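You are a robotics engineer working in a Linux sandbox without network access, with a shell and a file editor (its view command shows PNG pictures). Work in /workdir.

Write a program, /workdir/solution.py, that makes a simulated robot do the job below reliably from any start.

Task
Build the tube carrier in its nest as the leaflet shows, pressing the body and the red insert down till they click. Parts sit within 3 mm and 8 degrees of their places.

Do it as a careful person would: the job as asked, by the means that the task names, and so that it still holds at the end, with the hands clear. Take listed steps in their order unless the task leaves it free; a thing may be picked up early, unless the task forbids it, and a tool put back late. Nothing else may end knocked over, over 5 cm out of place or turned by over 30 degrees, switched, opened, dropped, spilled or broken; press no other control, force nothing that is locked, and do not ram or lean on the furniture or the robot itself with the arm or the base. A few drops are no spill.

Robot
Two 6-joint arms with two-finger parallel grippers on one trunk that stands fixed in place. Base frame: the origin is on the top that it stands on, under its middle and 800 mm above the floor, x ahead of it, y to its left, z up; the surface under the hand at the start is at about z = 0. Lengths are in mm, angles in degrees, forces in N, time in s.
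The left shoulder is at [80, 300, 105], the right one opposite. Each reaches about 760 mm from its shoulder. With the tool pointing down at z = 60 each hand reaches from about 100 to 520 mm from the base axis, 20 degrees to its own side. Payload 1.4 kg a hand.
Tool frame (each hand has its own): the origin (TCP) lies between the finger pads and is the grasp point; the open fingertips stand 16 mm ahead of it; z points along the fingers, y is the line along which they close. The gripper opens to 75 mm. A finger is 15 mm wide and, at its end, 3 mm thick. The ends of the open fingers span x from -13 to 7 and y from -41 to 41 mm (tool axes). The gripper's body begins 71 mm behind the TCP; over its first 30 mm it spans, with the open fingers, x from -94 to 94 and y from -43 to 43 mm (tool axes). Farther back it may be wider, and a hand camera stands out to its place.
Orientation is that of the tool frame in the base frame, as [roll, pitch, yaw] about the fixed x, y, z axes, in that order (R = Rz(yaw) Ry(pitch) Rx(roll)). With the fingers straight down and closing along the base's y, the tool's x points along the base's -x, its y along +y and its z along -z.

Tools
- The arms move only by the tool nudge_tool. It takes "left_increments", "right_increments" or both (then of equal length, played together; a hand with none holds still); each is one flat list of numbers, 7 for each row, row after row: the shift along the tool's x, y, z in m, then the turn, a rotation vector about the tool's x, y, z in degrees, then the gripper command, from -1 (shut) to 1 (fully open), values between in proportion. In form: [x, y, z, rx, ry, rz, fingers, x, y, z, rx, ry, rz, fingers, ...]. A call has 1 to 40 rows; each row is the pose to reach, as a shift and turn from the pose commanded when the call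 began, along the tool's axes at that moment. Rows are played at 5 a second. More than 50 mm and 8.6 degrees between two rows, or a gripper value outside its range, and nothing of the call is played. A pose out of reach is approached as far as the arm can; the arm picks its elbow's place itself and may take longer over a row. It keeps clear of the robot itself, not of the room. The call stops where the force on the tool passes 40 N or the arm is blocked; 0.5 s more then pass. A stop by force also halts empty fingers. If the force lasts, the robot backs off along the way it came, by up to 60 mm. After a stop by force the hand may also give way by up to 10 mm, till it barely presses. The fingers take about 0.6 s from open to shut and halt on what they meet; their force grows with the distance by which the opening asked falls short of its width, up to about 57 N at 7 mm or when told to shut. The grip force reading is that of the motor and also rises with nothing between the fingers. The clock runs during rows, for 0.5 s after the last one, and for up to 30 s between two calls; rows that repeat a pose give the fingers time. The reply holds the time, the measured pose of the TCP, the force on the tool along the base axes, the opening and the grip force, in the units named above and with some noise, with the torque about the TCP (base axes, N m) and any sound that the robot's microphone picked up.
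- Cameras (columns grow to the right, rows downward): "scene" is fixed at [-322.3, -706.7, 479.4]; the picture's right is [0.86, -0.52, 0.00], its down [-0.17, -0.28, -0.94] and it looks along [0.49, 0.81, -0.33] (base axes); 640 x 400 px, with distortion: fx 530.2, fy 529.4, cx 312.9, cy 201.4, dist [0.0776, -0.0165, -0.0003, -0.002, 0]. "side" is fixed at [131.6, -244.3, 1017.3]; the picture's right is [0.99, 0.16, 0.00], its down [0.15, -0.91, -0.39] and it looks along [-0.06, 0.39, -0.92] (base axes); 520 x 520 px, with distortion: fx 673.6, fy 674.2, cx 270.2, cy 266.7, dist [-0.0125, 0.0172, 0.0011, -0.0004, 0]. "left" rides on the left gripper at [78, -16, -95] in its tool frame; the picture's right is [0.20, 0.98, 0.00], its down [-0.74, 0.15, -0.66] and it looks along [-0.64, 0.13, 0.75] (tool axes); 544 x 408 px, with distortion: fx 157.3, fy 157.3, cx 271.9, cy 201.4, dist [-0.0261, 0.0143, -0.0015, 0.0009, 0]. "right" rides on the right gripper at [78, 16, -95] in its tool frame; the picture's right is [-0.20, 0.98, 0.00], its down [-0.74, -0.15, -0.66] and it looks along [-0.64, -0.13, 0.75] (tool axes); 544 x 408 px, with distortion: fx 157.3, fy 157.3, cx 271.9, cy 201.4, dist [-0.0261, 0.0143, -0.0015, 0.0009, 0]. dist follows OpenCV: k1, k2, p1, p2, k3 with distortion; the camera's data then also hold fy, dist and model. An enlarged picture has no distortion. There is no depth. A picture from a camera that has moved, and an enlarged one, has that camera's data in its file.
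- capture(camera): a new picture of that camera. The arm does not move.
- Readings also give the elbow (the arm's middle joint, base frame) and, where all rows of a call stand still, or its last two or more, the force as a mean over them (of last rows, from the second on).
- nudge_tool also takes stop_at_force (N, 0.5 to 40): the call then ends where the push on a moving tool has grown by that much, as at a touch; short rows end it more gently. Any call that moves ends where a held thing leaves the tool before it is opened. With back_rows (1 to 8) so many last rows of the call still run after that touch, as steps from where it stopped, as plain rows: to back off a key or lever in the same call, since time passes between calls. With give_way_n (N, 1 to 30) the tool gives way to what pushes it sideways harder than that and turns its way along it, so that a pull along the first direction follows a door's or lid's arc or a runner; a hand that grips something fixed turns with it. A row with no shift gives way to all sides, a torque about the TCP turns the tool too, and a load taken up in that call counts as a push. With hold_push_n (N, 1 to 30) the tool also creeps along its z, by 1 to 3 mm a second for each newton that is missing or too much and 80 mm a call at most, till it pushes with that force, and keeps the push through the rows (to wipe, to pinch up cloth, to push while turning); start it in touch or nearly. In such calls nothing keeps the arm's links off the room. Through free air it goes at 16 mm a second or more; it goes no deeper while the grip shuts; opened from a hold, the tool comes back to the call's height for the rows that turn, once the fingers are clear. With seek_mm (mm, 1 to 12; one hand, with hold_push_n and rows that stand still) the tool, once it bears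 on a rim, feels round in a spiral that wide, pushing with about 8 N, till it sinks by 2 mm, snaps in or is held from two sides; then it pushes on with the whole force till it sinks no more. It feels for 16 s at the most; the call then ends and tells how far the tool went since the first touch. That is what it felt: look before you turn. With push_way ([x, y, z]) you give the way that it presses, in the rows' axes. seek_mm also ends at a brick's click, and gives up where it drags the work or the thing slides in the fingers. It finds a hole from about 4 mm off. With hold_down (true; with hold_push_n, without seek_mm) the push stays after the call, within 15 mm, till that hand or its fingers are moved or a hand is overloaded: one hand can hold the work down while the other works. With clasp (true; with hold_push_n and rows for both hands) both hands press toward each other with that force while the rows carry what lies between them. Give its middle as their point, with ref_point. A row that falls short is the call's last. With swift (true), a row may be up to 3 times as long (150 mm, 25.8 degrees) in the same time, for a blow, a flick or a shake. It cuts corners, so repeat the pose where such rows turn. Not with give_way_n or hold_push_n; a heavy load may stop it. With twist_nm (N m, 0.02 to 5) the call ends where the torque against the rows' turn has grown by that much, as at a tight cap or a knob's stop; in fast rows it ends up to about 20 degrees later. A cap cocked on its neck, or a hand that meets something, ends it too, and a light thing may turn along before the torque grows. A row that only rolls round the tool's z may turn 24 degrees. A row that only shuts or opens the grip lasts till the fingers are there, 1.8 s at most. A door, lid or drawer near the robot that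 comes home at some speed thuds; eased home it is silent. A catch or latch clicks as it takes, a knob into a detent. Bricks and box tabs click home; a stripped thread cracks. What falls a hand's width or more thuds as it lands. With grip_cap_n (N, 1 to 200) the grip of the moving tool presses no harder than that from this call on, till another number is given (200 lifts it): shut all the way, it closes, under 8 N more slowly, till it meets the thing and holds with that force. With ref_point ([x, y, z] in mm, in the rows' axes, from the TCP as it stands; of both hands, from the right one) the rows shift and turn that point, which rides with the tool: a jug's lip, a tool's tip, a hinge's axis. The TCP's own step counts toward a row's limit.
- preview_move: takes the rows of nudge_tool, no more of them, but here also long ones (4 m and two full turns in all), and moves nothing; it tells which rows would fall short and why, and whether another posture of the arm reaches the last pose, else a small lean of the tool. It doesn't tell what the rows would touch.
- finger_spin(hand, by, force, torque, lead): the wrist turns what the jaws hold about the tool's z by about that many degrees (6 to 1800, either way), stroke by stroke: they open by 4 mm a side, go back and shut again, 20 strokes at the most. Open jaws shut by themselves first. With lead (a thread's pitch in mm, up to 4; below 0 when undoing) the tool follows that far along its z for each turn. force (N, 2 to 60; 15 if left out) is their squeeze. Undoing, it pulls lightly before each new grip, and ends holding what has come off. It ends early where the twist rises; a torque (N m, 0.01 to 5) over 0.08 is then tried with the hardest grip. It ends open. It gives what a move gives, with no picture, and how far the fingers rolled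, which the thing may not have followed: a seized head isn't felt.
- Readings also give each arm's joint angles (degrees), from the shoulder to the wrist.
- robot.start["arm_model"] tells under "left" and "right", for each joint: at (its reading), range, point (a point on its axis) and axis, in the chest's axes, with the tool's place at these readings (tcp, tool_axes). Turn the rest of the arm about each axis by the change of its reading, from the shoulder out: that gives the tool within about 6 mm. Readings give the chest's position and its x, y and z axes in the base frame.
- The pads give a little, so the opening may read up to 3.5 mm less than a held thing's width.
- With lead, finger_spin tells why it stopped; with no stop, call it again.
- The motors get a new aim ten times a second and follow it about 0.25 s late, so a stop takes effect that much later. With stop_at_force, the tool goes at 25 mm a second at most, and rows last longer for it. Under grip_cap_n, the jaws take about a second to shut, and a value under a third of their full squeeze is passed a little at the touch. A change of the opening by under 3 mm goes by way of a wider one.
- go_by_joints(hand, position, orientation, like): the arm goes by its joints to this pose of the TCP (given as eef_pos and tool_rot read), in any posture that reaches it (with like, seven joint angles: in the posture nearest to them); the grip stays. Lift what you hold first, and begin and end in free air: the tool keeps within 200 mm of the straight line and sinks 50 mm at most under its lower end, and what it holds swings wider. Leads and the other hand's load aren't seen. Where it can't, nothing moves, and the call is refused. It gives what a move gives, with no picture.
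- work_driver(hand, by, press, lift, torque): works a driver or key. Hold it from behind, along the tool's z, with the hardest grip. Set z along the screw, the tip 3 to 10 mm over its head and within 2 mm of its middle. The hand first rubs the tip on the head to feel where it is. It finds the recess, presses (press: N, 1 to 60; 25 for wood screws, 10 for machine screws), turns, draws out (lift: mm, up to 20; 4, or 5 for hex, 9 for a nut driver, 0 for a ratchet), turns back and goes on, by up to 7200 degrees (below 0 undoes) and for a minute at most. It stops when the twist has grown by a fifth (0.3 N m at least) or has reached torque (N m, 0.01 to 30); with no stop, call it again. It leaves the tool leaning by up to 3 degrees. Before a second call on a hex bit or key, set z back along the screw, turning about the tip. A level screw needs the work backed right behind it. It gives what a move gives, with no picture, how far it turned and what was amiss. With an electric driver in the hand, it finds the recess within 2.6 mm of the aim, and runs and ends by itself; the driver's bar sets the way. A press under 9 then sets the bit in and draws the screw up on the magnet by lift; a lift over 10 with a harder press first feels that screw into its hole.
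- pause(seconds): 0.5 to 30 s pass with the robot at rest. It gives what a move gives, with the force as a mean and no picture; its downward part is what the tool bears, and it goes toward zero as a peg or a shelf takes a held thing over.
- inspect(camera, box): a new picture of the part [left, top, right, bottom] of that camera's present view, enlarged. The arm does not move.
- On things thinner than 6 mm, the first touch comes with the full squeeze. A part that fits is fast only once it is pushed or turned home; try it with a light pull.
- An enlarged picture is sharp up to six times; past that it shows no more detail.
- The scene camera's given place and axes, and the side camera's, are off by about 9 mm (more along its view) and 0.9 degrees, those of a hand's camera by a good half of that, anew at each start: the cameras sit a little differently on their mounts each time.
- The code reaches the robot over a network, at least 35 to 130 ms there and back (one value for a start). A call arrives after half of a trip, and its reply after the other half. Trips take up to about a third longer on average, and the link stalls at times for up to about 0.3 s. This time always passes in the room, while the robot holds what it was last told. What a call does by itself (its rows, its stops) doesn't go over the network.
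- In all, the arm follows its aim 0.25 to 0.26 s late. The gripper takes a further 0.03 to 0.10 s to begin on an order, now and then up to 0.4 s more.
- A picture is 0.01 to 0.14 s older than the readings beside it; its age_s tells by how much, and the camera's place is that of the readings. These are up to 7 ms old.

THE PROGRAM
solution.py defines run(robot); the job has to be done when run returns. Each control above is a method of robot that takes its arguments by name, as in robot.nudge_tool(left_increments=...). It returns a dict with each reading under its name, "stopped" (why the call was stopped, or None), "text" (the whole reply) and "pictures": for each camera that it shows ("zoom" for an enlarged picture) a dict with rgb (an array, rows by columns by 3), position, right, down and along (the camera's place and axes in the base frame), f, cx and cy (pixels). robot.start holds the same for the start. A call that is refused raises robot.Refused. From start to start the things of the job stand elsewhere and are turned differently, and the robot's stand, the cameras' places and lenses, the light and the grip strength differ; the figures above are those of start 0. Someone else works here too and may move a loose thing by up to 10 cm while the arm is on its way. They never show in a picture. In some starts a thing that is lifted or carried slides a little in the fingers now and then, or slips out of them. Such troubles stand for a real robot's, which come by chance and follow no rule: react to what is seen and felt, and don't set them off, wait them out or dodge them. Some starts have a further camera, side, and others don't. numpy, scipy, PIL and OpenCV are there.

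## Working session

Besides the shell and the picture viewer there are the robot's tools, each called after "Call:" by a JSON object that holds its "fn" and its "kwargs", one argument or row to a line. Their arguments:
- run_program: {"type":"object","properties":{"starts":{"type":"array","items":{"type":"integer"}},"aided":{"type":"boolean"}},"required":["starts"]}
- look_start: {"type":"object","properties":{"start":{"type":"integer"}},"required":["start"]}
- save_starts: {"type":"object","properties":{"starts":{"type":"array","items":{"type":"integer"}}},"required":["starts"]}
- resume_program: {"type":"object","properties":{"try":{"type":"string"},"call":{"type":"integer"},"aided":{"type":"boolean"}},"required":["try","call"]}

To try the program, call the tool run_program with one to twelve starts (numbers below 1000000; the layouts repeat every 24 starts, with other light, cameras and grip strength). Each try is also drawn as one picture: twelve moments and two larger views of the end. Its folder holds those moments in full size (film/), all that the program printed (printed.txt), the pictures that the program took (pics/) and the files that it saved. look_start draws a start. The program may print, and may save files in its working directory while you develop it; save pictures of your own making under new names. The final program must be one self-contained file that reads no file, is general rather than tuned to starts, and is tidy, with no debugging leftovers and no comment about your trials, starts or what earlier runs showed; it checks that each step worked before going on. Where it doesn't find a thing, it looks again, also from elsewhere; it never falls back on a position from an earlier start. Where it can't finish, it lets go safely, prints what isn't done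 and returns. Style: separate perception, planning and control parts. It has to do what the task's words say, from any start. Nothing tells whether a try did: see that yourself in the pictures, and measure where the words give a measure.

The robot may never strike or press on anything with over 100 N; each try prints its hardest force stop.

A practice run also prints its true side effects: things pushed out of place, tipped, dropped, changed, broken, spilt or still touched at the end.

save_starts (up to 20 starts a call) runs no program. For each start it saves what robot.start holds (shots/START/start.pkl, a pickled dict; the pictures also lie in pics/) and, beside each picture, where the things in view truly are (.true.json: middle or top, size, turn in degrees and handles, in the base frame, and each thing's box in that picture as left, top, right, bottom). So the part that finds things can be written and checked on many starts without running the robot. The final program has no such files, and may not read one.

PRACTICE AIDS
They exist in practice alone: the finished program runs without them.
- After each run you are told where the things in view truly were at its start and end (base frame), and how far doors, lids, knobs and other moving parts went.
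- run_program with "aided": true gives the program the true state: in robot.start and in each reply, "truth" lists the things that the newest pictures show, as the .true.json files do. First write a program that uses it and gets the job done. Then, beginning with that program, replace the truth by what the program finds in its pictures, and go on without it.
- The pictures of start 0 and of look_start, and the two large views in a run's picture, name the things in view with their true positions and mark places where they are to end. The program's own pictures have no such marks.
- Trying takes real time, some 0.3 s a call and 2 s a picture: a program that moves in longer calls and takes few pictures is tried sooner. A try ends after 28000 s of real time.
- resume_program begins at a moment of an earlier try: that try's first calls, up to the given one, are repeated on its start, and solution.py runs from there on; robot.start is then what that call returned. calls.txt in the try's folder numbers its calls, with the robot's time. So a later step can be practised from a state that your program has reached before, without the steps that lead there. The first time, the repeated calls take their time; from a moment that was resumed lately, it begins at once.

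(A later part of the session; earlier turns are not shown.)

View /workdir/dev/a.png

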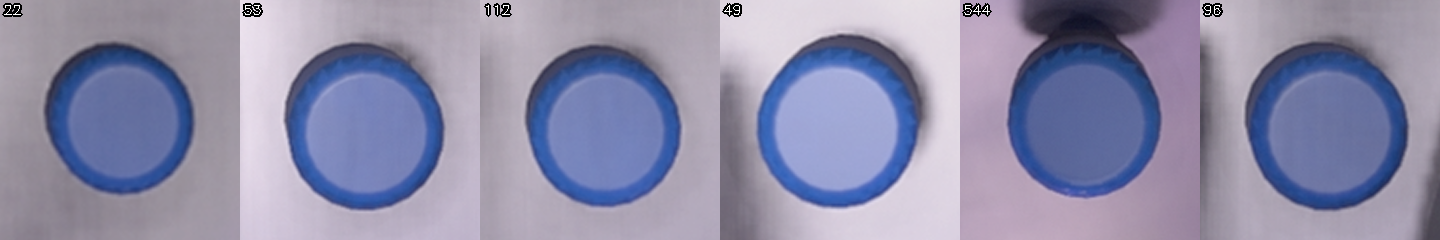

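```bash
cd /workdir && ls && ls dev src && wc -l src/*.py && cat dev/mk.sh
```

```text
__pycache__
dev
pics
runs
shots
solution.py
src
start0
dev:
a.png
an1.py
an10.py
an11.py
an12.py
an13.py
an14.py
an15.py
an16.py
an17.py
an18.py
an19.py
an2.py
an20.py
an21.py
an22.py
an23.py
an24.py
an25.py
an26.py
an27.py
an28.py
an29.py
an3.py
an30.py
an31.py
an32.py
an33.py
an34.py
an35.py
an36.py
an37.py
an38.py
an39.py
an4.py
an40.py
an41.py
an42.py
an43.py
an44.py
an45.py
an46.py
an47.py
an48.py
an49.py
an5.py
an50.py
an51.py
an52.py
an6.py
an7.py
an8.py
an9.py
apex.pkl
b.png
bench.py
bench2.py
bench3.py
brief.sh
c.png
c1.png
c2.png
c3.png
c4.png
c5.png
contact.py
debug.py
drop.py
e1.py
e10.py
e2.py
e3.py
e4.py
e5.py
e6.py
e7.py
e8.py
e9.py
ed.py
fing.py
fing2.py
fing3.py
fit0.py
geo.py
hooks.py
keep.pkl
kin.py
lib.py
lib0.py
mk.sh
mounts.pkl
names.py
o1.txt
o2.txt
obs.pkl
pop.py
raw.py
replay.py
resume65.py
sheet.py
sheet_left_0.png
sheet_left_1.png
sheet_scene_0.png
sheet_scene_1.png
sheet_side_0.png
sheet_side_1.png
show.py
src_v1
src_v2
src_v3
src_v4
tr.sh
truths.pkl
wrist.pkl

src:
a_base.py
b_shapes.py
c_fit.py
d_detect.py
e_eye.py
f_kin.py
g_plan.py
h_arm.py
i_job.py
  105 src/a_base.py
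  130 src/b_shapes.py
  286 src/c_fit.py
  138 src/d_detect.py
  248 src/e_eye.py
   47 src/f_kin.py
  265 src/g_plan.py
  137 src/h_arm.py
  343 src/i_job.py
 1699 total
#!/bin/bash
cd /workdir
if [ "$1" = final ]; then cat src/*.py > solution.py; else
 (cat src/*.py; echo; echo "_HOOKS = r'''"; cat dev/hooks.py $1; echo "'''"; cat dev/debug.py) > solution.py; fi
python -m py_compile solution.py && wc -l solution.py
```

```bash
cd /workdir && cat src/a_base.py src/b_shapes.py src/c_fit.py
```

```text
"""Builds the tube carrier in its nest: foot, brass ring, blue capsule, body, red insert.

The arm's readings are only good to some millimetres and degrees, so every fine move is steered by the hand
camera: the outlines of the fingers and of the turned parts are fitted to enlarged pictures, and the hand is
moved by the difference that it sees. Lengths are in mm, angles in degrees, forces in N.
"""
from dataclasses import dataclass, replace
from functools import partial

import cv2
import numpy as np
from numpy.lib.stride_tricks import sliding_window_view
from scipy.ndimage import gaussian_filter1d, maximum_filter
from scipy.spatial import KDTree
from scipy.spatial.transform import Rotation


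# ======================================================================================================
# Geometry
# ======================================================================================================

X, Y, Z = np.eye(3)


def unit(v):
    return v / np.maximum(np.linalg.norm(v, axis=-1, keepdims=True), 1e-12)


def turn(axis, angle):
    return Rotation.from_rotvec(np.asarray(axis, float) * angle, degrees=True).as_matrix()


def rotation_vector(matrix):
    return Rotation.from_matrix(matrix).as_rotvec(degrees=True)


def angle_between(a, b):
    return float(np.degrees(np.arccos(np.clip(unit(a) @ unit(b), -1, 1))))


def lean(start, end):
    """The shortest rotation that takes one direction to another."""
    return turn(unit(np.cross(start, end + 1e-9 * X)), angle_between(start, end))


def wrap(angle):
    return (angle + 180) % 360 - 180


def level_distance(a, b):
    return float(np.hypot(a[0] - b[0], a[1] - b[1]))


def polar(radius, azimuth, z=0.0):
    return np.array([radius * np.cos(np.radians(azimuth)), radius * np.sin(np.radians(azimuth)), z])


class Pose:
    """A place p and axes R (as columns)."""

    def __init__(self, p=(0, 0, 0), R=None):
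        self.p = np.array(p, float)
        self.R = np.eye(3) if R is None else Rotation.from_matrix(R).as_matrix()

    @property
    def axis(self):
        return self.R[:, 2]

    def __matmul__(self, other):
        return Pose(self.outer(other.p), self.R @ other.R)

    def inverse(self):
        return Pose(-self.p @ self.R, self.R.T)

    def outer(self, points):
        return np.asarray(points, float) @ self.R.T + self.p

    def inner(self, points):
        return (np.asarray(points, float) - self.p) @ self.R

    def shifted(self, shift):
        return Pose(self.p + shift, self.R)

    def toward(self, other, share):
        twist = rotation_vector(other.R @ self.R.T)
        return Pose(self.p + share * (other.p - self.p), turn(twist, share) @ self.R)

    def gap(self, other):
        """Distance and angle to another pose."""
        return np.linalg.norm(other.p - self.p), np.linalg.norm(rotation_vector(other.R @ self.R.T))


def upward(pose):
    """The way up from a part: along its axis if it stands on either end, else plumb."""
    return pose.axis * np.sign(pose.axis[2]) if abs(pose.axis[2]) > 0.9 else Z


def off_line(offset, direction):
    return float(np.linalg.norm(np.cross(offset, unit(direction))))


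class Failure(Exception):
    """A step that cannot be completed."""


# ======================================================================================================
# Shapes of the parts and of the fingers
# ======================================================================================================

class Turned:
    """A solid of revolution. Its section is a list of (radius, height over its underside), anticlockwise. Its tint
    weighs the logarithms of red, green and blue so that it stands out from grey in light and shade alike."""

    def __init__(self, name, section, tint=None, reversible=False):
        self.name, self.section, self.tint, self.reversible = name, np.array(section, float), tint, reversible
        self.radius, self.height = self.section.max(axis=0)

    def end_radius(self, top):
        r, z = self.section.T
        return r[np.abs(z - top * self.height) < 5].max()

    def restings(self):
        """The directions that its axis may have after a fall: on either end, aslant, wedged, or on its side."""
        slope = (self.end_radius(True) - self.end_radius(False)) / self.height
        standing = [Z] + [polar(0.35, azimuth, 1) for azimuth in range(0, 360, 45)]
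        wedged = [polar(1, azimuth, 1) for azimuth in range(0, 360, 30)]
        lying = [polar(1, azimuth, slope) for azimuth in range(0, 180 if self.reversible else 360, 15)]
        return unit(np.array(standing + wedged + lying + ([] if self.reversible else [-axis for axis in standing])))

    def contains(self, points):
        squares, z = points[..., 0] ** 2 + points[..., 1] ** 2, points[..., 2]
        close = (squares < self.radius ** 2) & (z > 0) & (z < self.height)
        r, z, inside = np.sqrt(squares[close]), z[close], False
        for (r0, z0), (r1, z1) in zip(self.section, np.roll(self.section, -1, axis=0)):
            if z0 != z1:
                inside ^= ((z0 > z) != (z1 > z)) & (r < r0 + (z - z0) * (r1 - r0) / (z1 - z0) - 1e-3)
        close[close] = inside
        return close

    def edges(self, eye):
        """Points and tangents of its rims, and of its flanks' silhouettes as seen from the eye."""
        points, tangents = [], []
        eye_radius, eye_azimuth = np.hypot(eye[0], eye[1]), np.degrees(np.arctan2(eye[1], eye[0]))
        for (r, z), (r_next, z_next) in zip(self.section, np.roll(self.section, -1, axis=0)):
            if r == 0:
                continue
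            angles = np.linspace(0, 2 * np.pi, int(30 + 4 * r), endpoint=False)
            radial = np.column_stack([np.cos(angles), np.sin(angles), 0 * angles])
            points.append(r * radial + z * Z)
            tangents.append(np.cross(Z, radial))
            if r_next == r < eye_radius and z_next > z + 3:
                heights = np.arange(z + 0.5, z_next - 0.4, 0.8)[:, None]
                for side in (-1, 1):
                    points.append(polar(r, eye_azimuth + side * np.degrees(np.arccos(r / eye_radius))) + heights * Z)
                    tangents.append(np.tile(Z, (len(heights), 1)))
        return np.concatenate(points), np.concatenate(tangents)


class Fingers:
    """Both fingers in the tool frame, at a given opening."""
    TIP = 16.0
    CORNERS = np.array([(-4.5, 0, TIP), (7, 0, TIP)])
    STROKES = (((7, 3.3, 13), (7, 7.04, -8), 20), ((7, 11.03, -20), (7, 16.04, -32), 10),
               ((6.7, 1.3, 15.7), (6.7, 2.0, 15.7), 4), ((5, 0.16, 15.5), (-3, 0.16, 15.5), 8),
               ((-5.47, 0.16, 14), (-17.9, 0.16, 0), 16))

    def __init__(self, opening):
        self.half, self.tint = opening / 2, None

    @staticmethod
    def section(back):
        """A finger's least x and its thickness, so far behind its tip."""
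        least_x = np.maximum(-4.5 - np.maximum(0.9 * back, 1.5 * back - 28), -94)
        return least_x, 3.3 + np.maximum(0.18 * back, 0.42 * back - 6)

    def contains(self, points):
        x, depth, back = points[..., 0], np.abs(points[..., 1]) - self.half, self.TIP - points[..., 2]
        least_x, thickness = self.section(back)
        return (back > -0.4) & (depth > -0.2) & (depth < thickness) & (x < 7.5) & (x > least_x)

    def surface(self, side):
        """Points over both faces of one finger."""
        points = []
        for back in (0, 6, 13, 21, 30, 40, 51, 63, 75, 87):
            least_x, thickness = self.section(back)
            for x in np.linspace(least_x, 7, 3 + back // 15):
                points += [(x, side * (self.half + depth), self.TIP - back) for depth in (0, min(thickness, 28))]
        return np.array(points)

    def edges(self, eye):
        points, tangents = [], []
        for side in (-1, 1):
            for start, end, count in self.STROKES:
                stroke = (np.linspace(start, end, count) + self.half * Y) * (1, side, 1)
                points.append(stroke)
                tangents.append(np.tile(unit(stroke[-1] - stroke[0]), (count, 1)))
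        return np.concatenate(points), np.concatenate(tangents)


SHAPES = {shape.name: shape for shape in (
    Turned('trunk', [(0, 0), (50, 0), (50, 45), (0, 45)]),
    Turned('nest', [(20.15, 0), (26.55, 0), (26.55, 5.6), (20.15, 6)]),
    Turned('foot', [(0, 1.7), (18.5, 1.7), (18.5, 5), (16.5, 5), (16.5, 9.5), (18.5, 9.5), (18.5, 12.2),
                    (16.5, 12.2), (16.5, 14.7), (18.5, 14.7), (18.5, 17), (13.45, 17), (12.45, 9), (0, 9)]),
    Turned('ring', [(6.55, 0), (11, 0), (11.85, 0.8), (11.85, 11.1), (11, 12), (7.5, 12)], tint=(0.6, 0.2, -0.8)),
    Turned('capsule', [(0, 0), (5.05, 0), (5.9, 0.9), (5.9, 11.1), (5.05, 12), (0, 12)],
           tint=(-0.7, 0, 0.7), reversible=True),
    Turned('body', [(13, 0), (16.2, 0), (16.2, 27.5), (14.65, 29), (10.8, 29), (9.8, 8.5), (0, 8.5), (0, 4.5),
                    (12.4, 4.5)]),
    Turned('insert', [(6.9, 0), (8.2, 0), (9.2, 1), (9.2, 20), (13.2, 20), (13.2, 27.4), (12.6, 28), (10.25, 28),
                      (6.9, 23)], tint=(0.8, -0.5, -0.3)))}
NEST_PLATE = 6.0
ORDER = ('foot', 'ring', 'capsule', 'body', 'insert')


@dataclass(frozen=True)
class Fit:
    """How a part goes in. Heights count from the nest's plate."""
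    host: str           # what it goes into or onto
    seat: float         # the height of its underside at the end
    mouth: float        # the height at which its underside has to be in line
    rim: float          # the height at which the fingertips would meet the host
    play: float         # how far it can sit off the host's axis
    grip_depth: float   # how far down its side the fingers reach
    catch: float = 0    # how far over its seat it rests on its catch
    clicks: int = 0     # how many catches hold in the carrier once its own has clicked


FITS = {'foot': Fit('nest', 0, 6, 6, 1.7, 8.5),
        'ring': Fit('foot', 9, 17, 17, 1.4, 6),
        'capsule': Fit('ring', 9, 21, 21, 0.8, 6),
        'body': Fit('foot', 17, 21, 17, 0.3, 14, catch=4, clicks=1),
        'insert': Fit('body', 26, 46, 46, 0.3, 5.5, catch=1.5, clicks=2)}


# ======================================================================================================
# Perception: fitting outlines to pictures
# ======================================================================================================

class View:
    """A picture without distortion, and the pose of its camera (axes: right, down, along)."""

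    def __init__(self, picture, pose):
        self.pose = pose
        self.focal = picture['f']
        self.centre = np.array([picture['cx'], picture['cy']])
        rgb = picture['rgb']
        self.size = np.array(rgb.shape[1::-1])
        self.clear = np.ones(rgb.shape[:2], np.uint8)
        if picture.get('dist') is not None:
            ideal = camera_matrix({**picture, 'fy': self.focal})
            maps = cv2.initUndistortRectifyMap(camera_matrix(picture), np.array(picture['dist'], float), None, ideal,
                                               rgb.shape[1::-1], cv2.CV_32FC1)
            rgb = cv2.remap(rgb, *maps, cv2.INTER_CUBIC, borderMode=cv2.BORDER_REPLICATE)
            self.clear = self.shows(np.dstack(maps)).astype(np.uint8)
        self.rgb, self.fields = rgb.astype(np.float32), {}

    def coarse_edges(self, tint):
        """The edge field at half the picture's size. The edges of a tint, if one is given, count most."""
        if tint not in self.fields:
            small = np.log(cv2.pyrDown(self.rgb) + 20)
            field = edge_field(small, 0.8, 0.024)
            if tint:
                field = 0.3 * field + 0.7 * edge_field(small @ np.float32(tint), 0.6, 0.06)
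            self.fields[tint] = field * self.clear[::2, ::2]
        return self.fields[tint]

    def project(self, points):
        local = self.pose.inner(points)
        return local[..., :2] / np.maximum(local[..., 2:], 1) * self.focal + self.centre

    def slopes(self, points):
        """How each point's pixel moves with the point (n x 2 x 3)."""
        local = self.pose.inner(points)
        rows = self.pose.R.T
        return self.focal * (rows[:2] - (local[:, :2] / local[:, 2:])[:, :, None] * rows[2]) / local[:, 2, None, None]

    def normals(self, points, tangents):
        return unit(np.einsum('nij,nj->ni', self.slopes(points), tangents))[:, ::-1] * (1, -1)

    def cover(self, points):
        """Notes that the hull of these points hides what lies behind it."""
        cv2.fillConvexPoly(self.clear, cv2.convexHull(self.project(points).astype(np.int32)), 0)

    def discount(self, points):
        """Notes that the edges at these points are spoken for."""
        for column, row in self.project(points).round():
            cv2.circle(self.clear, (int(column), int(row)), 3, 0, -1)
        self.fields = {}

    def shows(self, pixels):
        inside = np.all((pixels > 3) & (pixels < self.size - 4), axis=-1)
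        column, row = np.moveaxis(np.clip(pixels, 0, self.size - 1).astype(int), -1, 0)
        return inside & (self.clear[row, column] > 0)

    def colours(self, pixels):
        pixels = pixels.astype(np.float32)
        return cv2.remap(self.rgb, pixels[..., 0], pixels[..., 1], cv2.INTER_LINEAR, borderMode=cv2.BORDER_REPLICATE)


def camera_matrix(picture):
    return np.array([[picture['f'], 0, picture['cx']], [0, picture.get('fy', picture['f']), picture['cy']], [0, 0, 1]])


@dataclass
class Solid:
    """A shape at a pose. The slack is how far it may be from there, along its own axes (mm) and in lean (degrees).
    After a fit it tells how much of its outline was visible, and as its support the share of that on an edge."""
    shape: object
    pose: Pose
    slack: tuple = (10, 10, 10)
    lean_slack: float = 5.0
    support: float = 0.0
    visible: float = 0.0

    @classmethod
    def about(cls, shape, middle, axis=Z, **options):
        return cls(shape, Pose(middle - shape.height / 2 * axis, lean(Z, axis)), **options)

    @property
    def evidence(self):
        return (self.support - 0.45) * self.visible

    @property
    def middle(self):
        return self.pose.outer(self.shape.height / 2 * Z)

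    @property
    def extent(self):
        """How far it extends from its middle: sideways, and up or down."""
        tilt = np.radians(angle_between(self.pose.axis, upward(self.pose)))
        along, radius = self.shape.height / 2, self.shape.radius
        return np.hypot(radius, along * np.sin(tilt)), along * abs(np.cos(tilt)) + radius * np.sin(tilt)

    @property
    def footing(self):
        """The point under its middle on which it rests."""
        return self.middle - self.extent[1] * upward(self.pose)

    def outline(self, view, others=()):
        """Points and tangents of the edges that neither itself nor the other solids hide."""
        points, tangents = self.shape.edges(self.pose.inner(view.pose.p))
        points, tangents = self.pose.outer(points), tangents @ self.pose.R.T
        if isinstance(self.shape, Turned):
            steps = np.r_[np.geomspace(0.4, 8, 14), np.arange(9.5, 110, 1.5)].astype(np.float32)
            for solid in (self, *others):
                starts = solid.pose.inner(points).T.astype(np.float32)
                ways = (unit(view.pose.p - points) @ solid.pose.R).T.astype(np.float32)
                rays = starts[..., None] + ways[..., None] * steps[:40 if solid is self else None]
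                seen = ~solid.shape.contains(np.moveaxis(rays, 0, -1)).any(axis=1)
                points, tangents = points[seen], tangents[seen]
        return points, tangents


def moved(solids, motion):
    return [replace(solid, pose=motion @ solid.pose) for solid in solids]


def support(solids):
    return np.average([solid.support for solid in solids], weights=[solid.visible + 1e-6 for solid in solids])


def edge_field(logarithms, blur, faint):
    """Edge directions as doubled-angle vectors, of length near 1 at clear edges and near 0 elsewhere."""
    smooth = cv2.GaussianBlur(logarithms, (0, 0), blur)
    gx, gy = (np.atleast_3d(cv2.Sobel(smooth, cv2.CV_32F, *order) / 8) for order in ((1, 0), (0, 1)))
    xx, yy, xy = (gx * gx).sum(axis=2), (gy * gy).sum(axis=2), (gx * gy).sum(axis=2)
    return np.array([xx - yy, 2 * xy]) / (xx + yy + faint ** 2)


def distinctness(pixels, width):
    """Weights that are low where several edges of an outline crowd together within a width in pixels."""
    pairs = KDTree(pixels).query_pairs(3 * width, output_type='ndarray')
    nearness = np.exp(-0.5 * ((pixels[pairs[:, 0]] - pixels[pairs[:, 1]]) ** 2).sum(axis=1) / width ** 2)
    crowd = 1 + np.bincount(pairs.ravel(), np.repeat(nearness, 2), len(pixels))
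    return np.minimum(1, (2 / crowd) ** 2)


def match_outline(windows, pixels, normals, weights):
    """How well an outline agrees with the edge field, for all shifts within the field's windows."""
    u, v = np.round(pixels).astype(int).T
    inside = (u >= 0) & (u < windows.shape[2]) & (v >= 0) & (v < windows.shape[1])
    nx, ny = normals.T
    shares = (np.array([nx * nx - ny * ny, 2 * nx * ny]) * weights / weights.sum())[:, inside]
    return np.tensordot(shares.astype(np.float32), windows[:, v[inside], u[inside]])


def search(view, solids, across, along, others=()):
    """Moves the solids together to where their outline fits best, within so many mm across and along the view."""
    outlines = [solid.outline(view, [s for s in (*solids, *others) if s is not solid]) for solid in solids]
    points, tangents = (np.concatenate(part) for part in zip(*outlines))
    if len(points) < 20:
        return solids
    middle = points.mean(axis=0)
    ray, depth = unit(middle - view.pose.p), view.pose.inner(middle)[2]
    weights = distinctness(view.project(points), view.focal / depth)
    keep = slice(None, None, 1 + len(points) // 300)
    points, tangents, weights = points[keep], tangents[keep], weights[keep]
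    span = int(np.ceil(across * view.focal / depth / 2))
    field = np.pad(view.coarse_edges(solids[0].shape.tint), ((0,), (2 * span,), (2 * span,)))
    windows = sliding_window_view(field, (2 * span + 1,) * 2, axis=(1, 2))
    best, best_shift = -np.inf, None
    for offset in np.linspace(-along, along, 1 + 2 * int(np.ceil(along / depth / 0.025))):
        tried = points + offset * ray
        score = match_outline(windows, view.project(tried) / 2 + span, view.normals(tried, tangents), weights)
        row, column = np.unravel_index(score.argmax(), score.shape)
        if score.max() > best:
            step = 2 * view.pose.inner(middle + offset * ray)[2] / view.focal
            best, best_shift = score.max(), offset * ray + view.pose.R @ (column - span, row - span, 0) * step
    return moved(solids, Pose(best_shift))


def find_edges(view, pixels, normals, reach):
    """For each pixel: the offset along its normal to the likeliest edge near it, and how clear that edge is (0..1)."""
    steps = np.arange(-reach - 3, reach + 3.01, 0.5)
    across = pixels[:, None] + steps[:, None] * normals[:, None]
    along = normals[:, None, ::-1] * (1, -1)
    profile = sum(view.colours(across + side * along) for side in (-1.5, 0, 1.5)) / 3
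    slope = 2 * np.linalg.norm(gaussian_filter1d(profile, 1.4, axis=1, order=1), axis=2)
    before, here, after = slope[:, :-2], slope[:, 1:-1], slope[:, 2:]
    peak = (here > before) & (here >= after)
    offset = steps[1:-1] + np.where(peak, 0.25 * (after - before) / np.maximum(2 * here - after - before, 1e-6), 0)
    clarity = here ** 2 / (here ** 2 + 25)
    merit = np.where(peak, clarity * np.exp(-2 * (offset / reach) ** 2), 0)
    pick = np.arange(len(pixels)), merit.argmax(axis=1)
    return offset[pick], np.where((merit[pick] > 0.05) & view.shows(pixels), clarity[pick], 0)


def skew(v):
    return np.cross(np.eye(3), v)


def refine(view, solids, others=(), anchor=None):
    """Fits the solids' poses to the edges in the picture. Each is tied by its slack to the one before it, and the
    first to the anchor or to where it is."""
    fitted = [replace(solid, support=0.0, visible=0.0) for solid in solids]
    ties = [anchor or solids[0].pose] + [a.pose.inverse() @ b.pose for a, b in zip(solids, solids[1:])]
    outlines = []
    for round_, reach in enumerate((6, 5, 4, 3, 3, 2, 2, 2)):
        if round_ % 4 == 0:
            outlines = []
            for solid in fitted:
                points, tangents = solid.outline(view, [s for s in (*fitted, *others) if s is not solid])
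                weights = distinctness(view.project(points), view.focal / view.pose.inner(solid.pose.p)[2])
                outlines.append((solid.pose.inner(points), tangents @ solid.pose.R, weights))
        rows, misses = [], []
        for i, (solid, (points, tangents, weights)) in enumerate(zip(fitted, outlines)):
            own = slice(6 * i, 6 * i + 6)
            if len(points):
                points = solid.pose.outer(points)
                normals = view.normals(points, tangents @ solid.pose.R.T)
                offsets, clarity = find_edges(view, view.project(points), normals, reach)
                pull = np.einsum('ni,nij->nj', normals, view.slopes(points))
                weight = np.sqrt(clarity * weights) / (1 + (offsets / (0.3 * reach)) ** 2)
                row = np.zeros((len(points), 6 * len(solids)))
                row[:, own] = np.hstack([pull, np.radians(np.cross(points - solid.pose.p, pull))])
                rows.append(row * weight[:, None])
                misses.append(offsets * weight)
                solid.support = float(np.average(clarity * (np.abs(offsets) < 1), weights=weights))
                solid.visible = weights.sum()
            home = fitted[i - 1].pose @ ties[i] if i else ties[0]
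            row = np.zeros((6, 6 * len(solids)))
            row[:, own] = np.eye(6)
            if i:
                row[:, 6 * i - 6:6 * i] = -np.eye(6)
                row[:3, 6 * i - 3:6 * i] = np.radians(skew(home.p - fitted[i - 1].pose.p))
            scale = np.kron(np.eye(2), home.R.T) / np.r_[solid.slack, [solid.lean_slack] * 3][:, None]
            rows.append(scale @ row)
            misses.append(scale @ np.r_[home.p - solid.pose.p, rotation_vector(home.R @ solid.pose.R.T)])
        step = np.linalg.lstsq(np.vstack(rows), np.concatenate(misses), rcond=None)[0].reshape(-1, 6)
        for solid, move in zip(fitted, step):
            solid.pose = Pose(solid.pose.p + move[:3], turn(move[3:], 1) @ solid.pose.R)
    return fitted


def best_fit(view, solids, across, along, others=()):
    """Finds solids that belong together. A doubtful fit is tried anew from several depths and leans, and with each
    ill-fitting solid of a group slid sideways on the one under it."""
    best = refine(view, search(view, solids, across, along, others), others)
    if 0.3 < support(best) < 0.85:
        found = moved(solids, best[0].pose @ solids[0].pose.inverse())
        top = found[-1].pose.outer(found[-1].shape.height * Z)
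        deeper = 40 / solids[0].shape.radius * unit(top - view.pose.p)
        starts = [moved(found, Pose(steps * deeper)) for steps in (-2, -1, 1, 2)]
        for azimuth in (0, 90, 180, 270):
            leaning = Pose(top, turn(polar(1, azimuth), min(3, solids[0].lean_slack))) @ Pose(-top)
            starts.append(search(view, moved(found, leaning), 2, 8, others))
        best = max([best] + [refine(view, start, others) for start in starts], key=support)
    for i in range(1, len(best)):
        if best[i].support < 0.6:
            under, over, pose = best[:i], best[i:], best[i].pose
            shift, ray = search(view, over, 2, 0, [*under, *others])[0].pose.p - pose.p, pose.p - view.pose.p
            slid = moved(over, Pose(shift - ray * (shift @ pose.axis) / (ray @ pose.axis)))
            best = max(best, refine(view, under + slid, others), key=support)
    return best


def tint_of(view, solid):
    """How much more of its tint there is within a solid's outline than in the picture as a whole."""
    tint = np.log(view.rgb + 20) @ np.float32(solid.shape.tint)
    hull = cv2.convexHull(view.project(solid.outline(view)[0]).astype(np.int32))
    return cv2.mean(tint, cv2.fillConvexPoly(np.zeros_like(view.clear), hull, 1))[0] - np.median(tint)


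def best_resting(view, shape, middle, doubt, others):
    """Tries a part in all the ways in which it may rest near a point, and keeps the one that explains most edges."""
    def attempt(middle, axis, across, along):
        guess = Solid.about(shape, middle, axis, slack=(8, 8, 8), lean_slack=8)
        return refine(view, search(view, search(view, [guess], across, along, others), 3, along, others), others)[0]

    def likeliest(solids):
        return sorted(solids, key=lambda solid: -solid.evidence)

    fits = likeliest(attempt(middle, axis, doubt, 14) for axis in shape.restings())[:3]
    senses = (1,) if shape.reversible else (1, -1)
    for fit in fits[:2]:
        axes = [fit.pose.R @ polar(0.12, azimuth, 1) for azimuth in range(0, 360, 90)] + [fit.pose.axis]
        fits += [attempt(fit.middle, unit(sense * axis), 4, 8) for axis in axes for sense in senses]
    return likeliest(best_fit(view, [fit], 3, 8, others)[0] for fit in likeliest(fits)[:2])[0]
```

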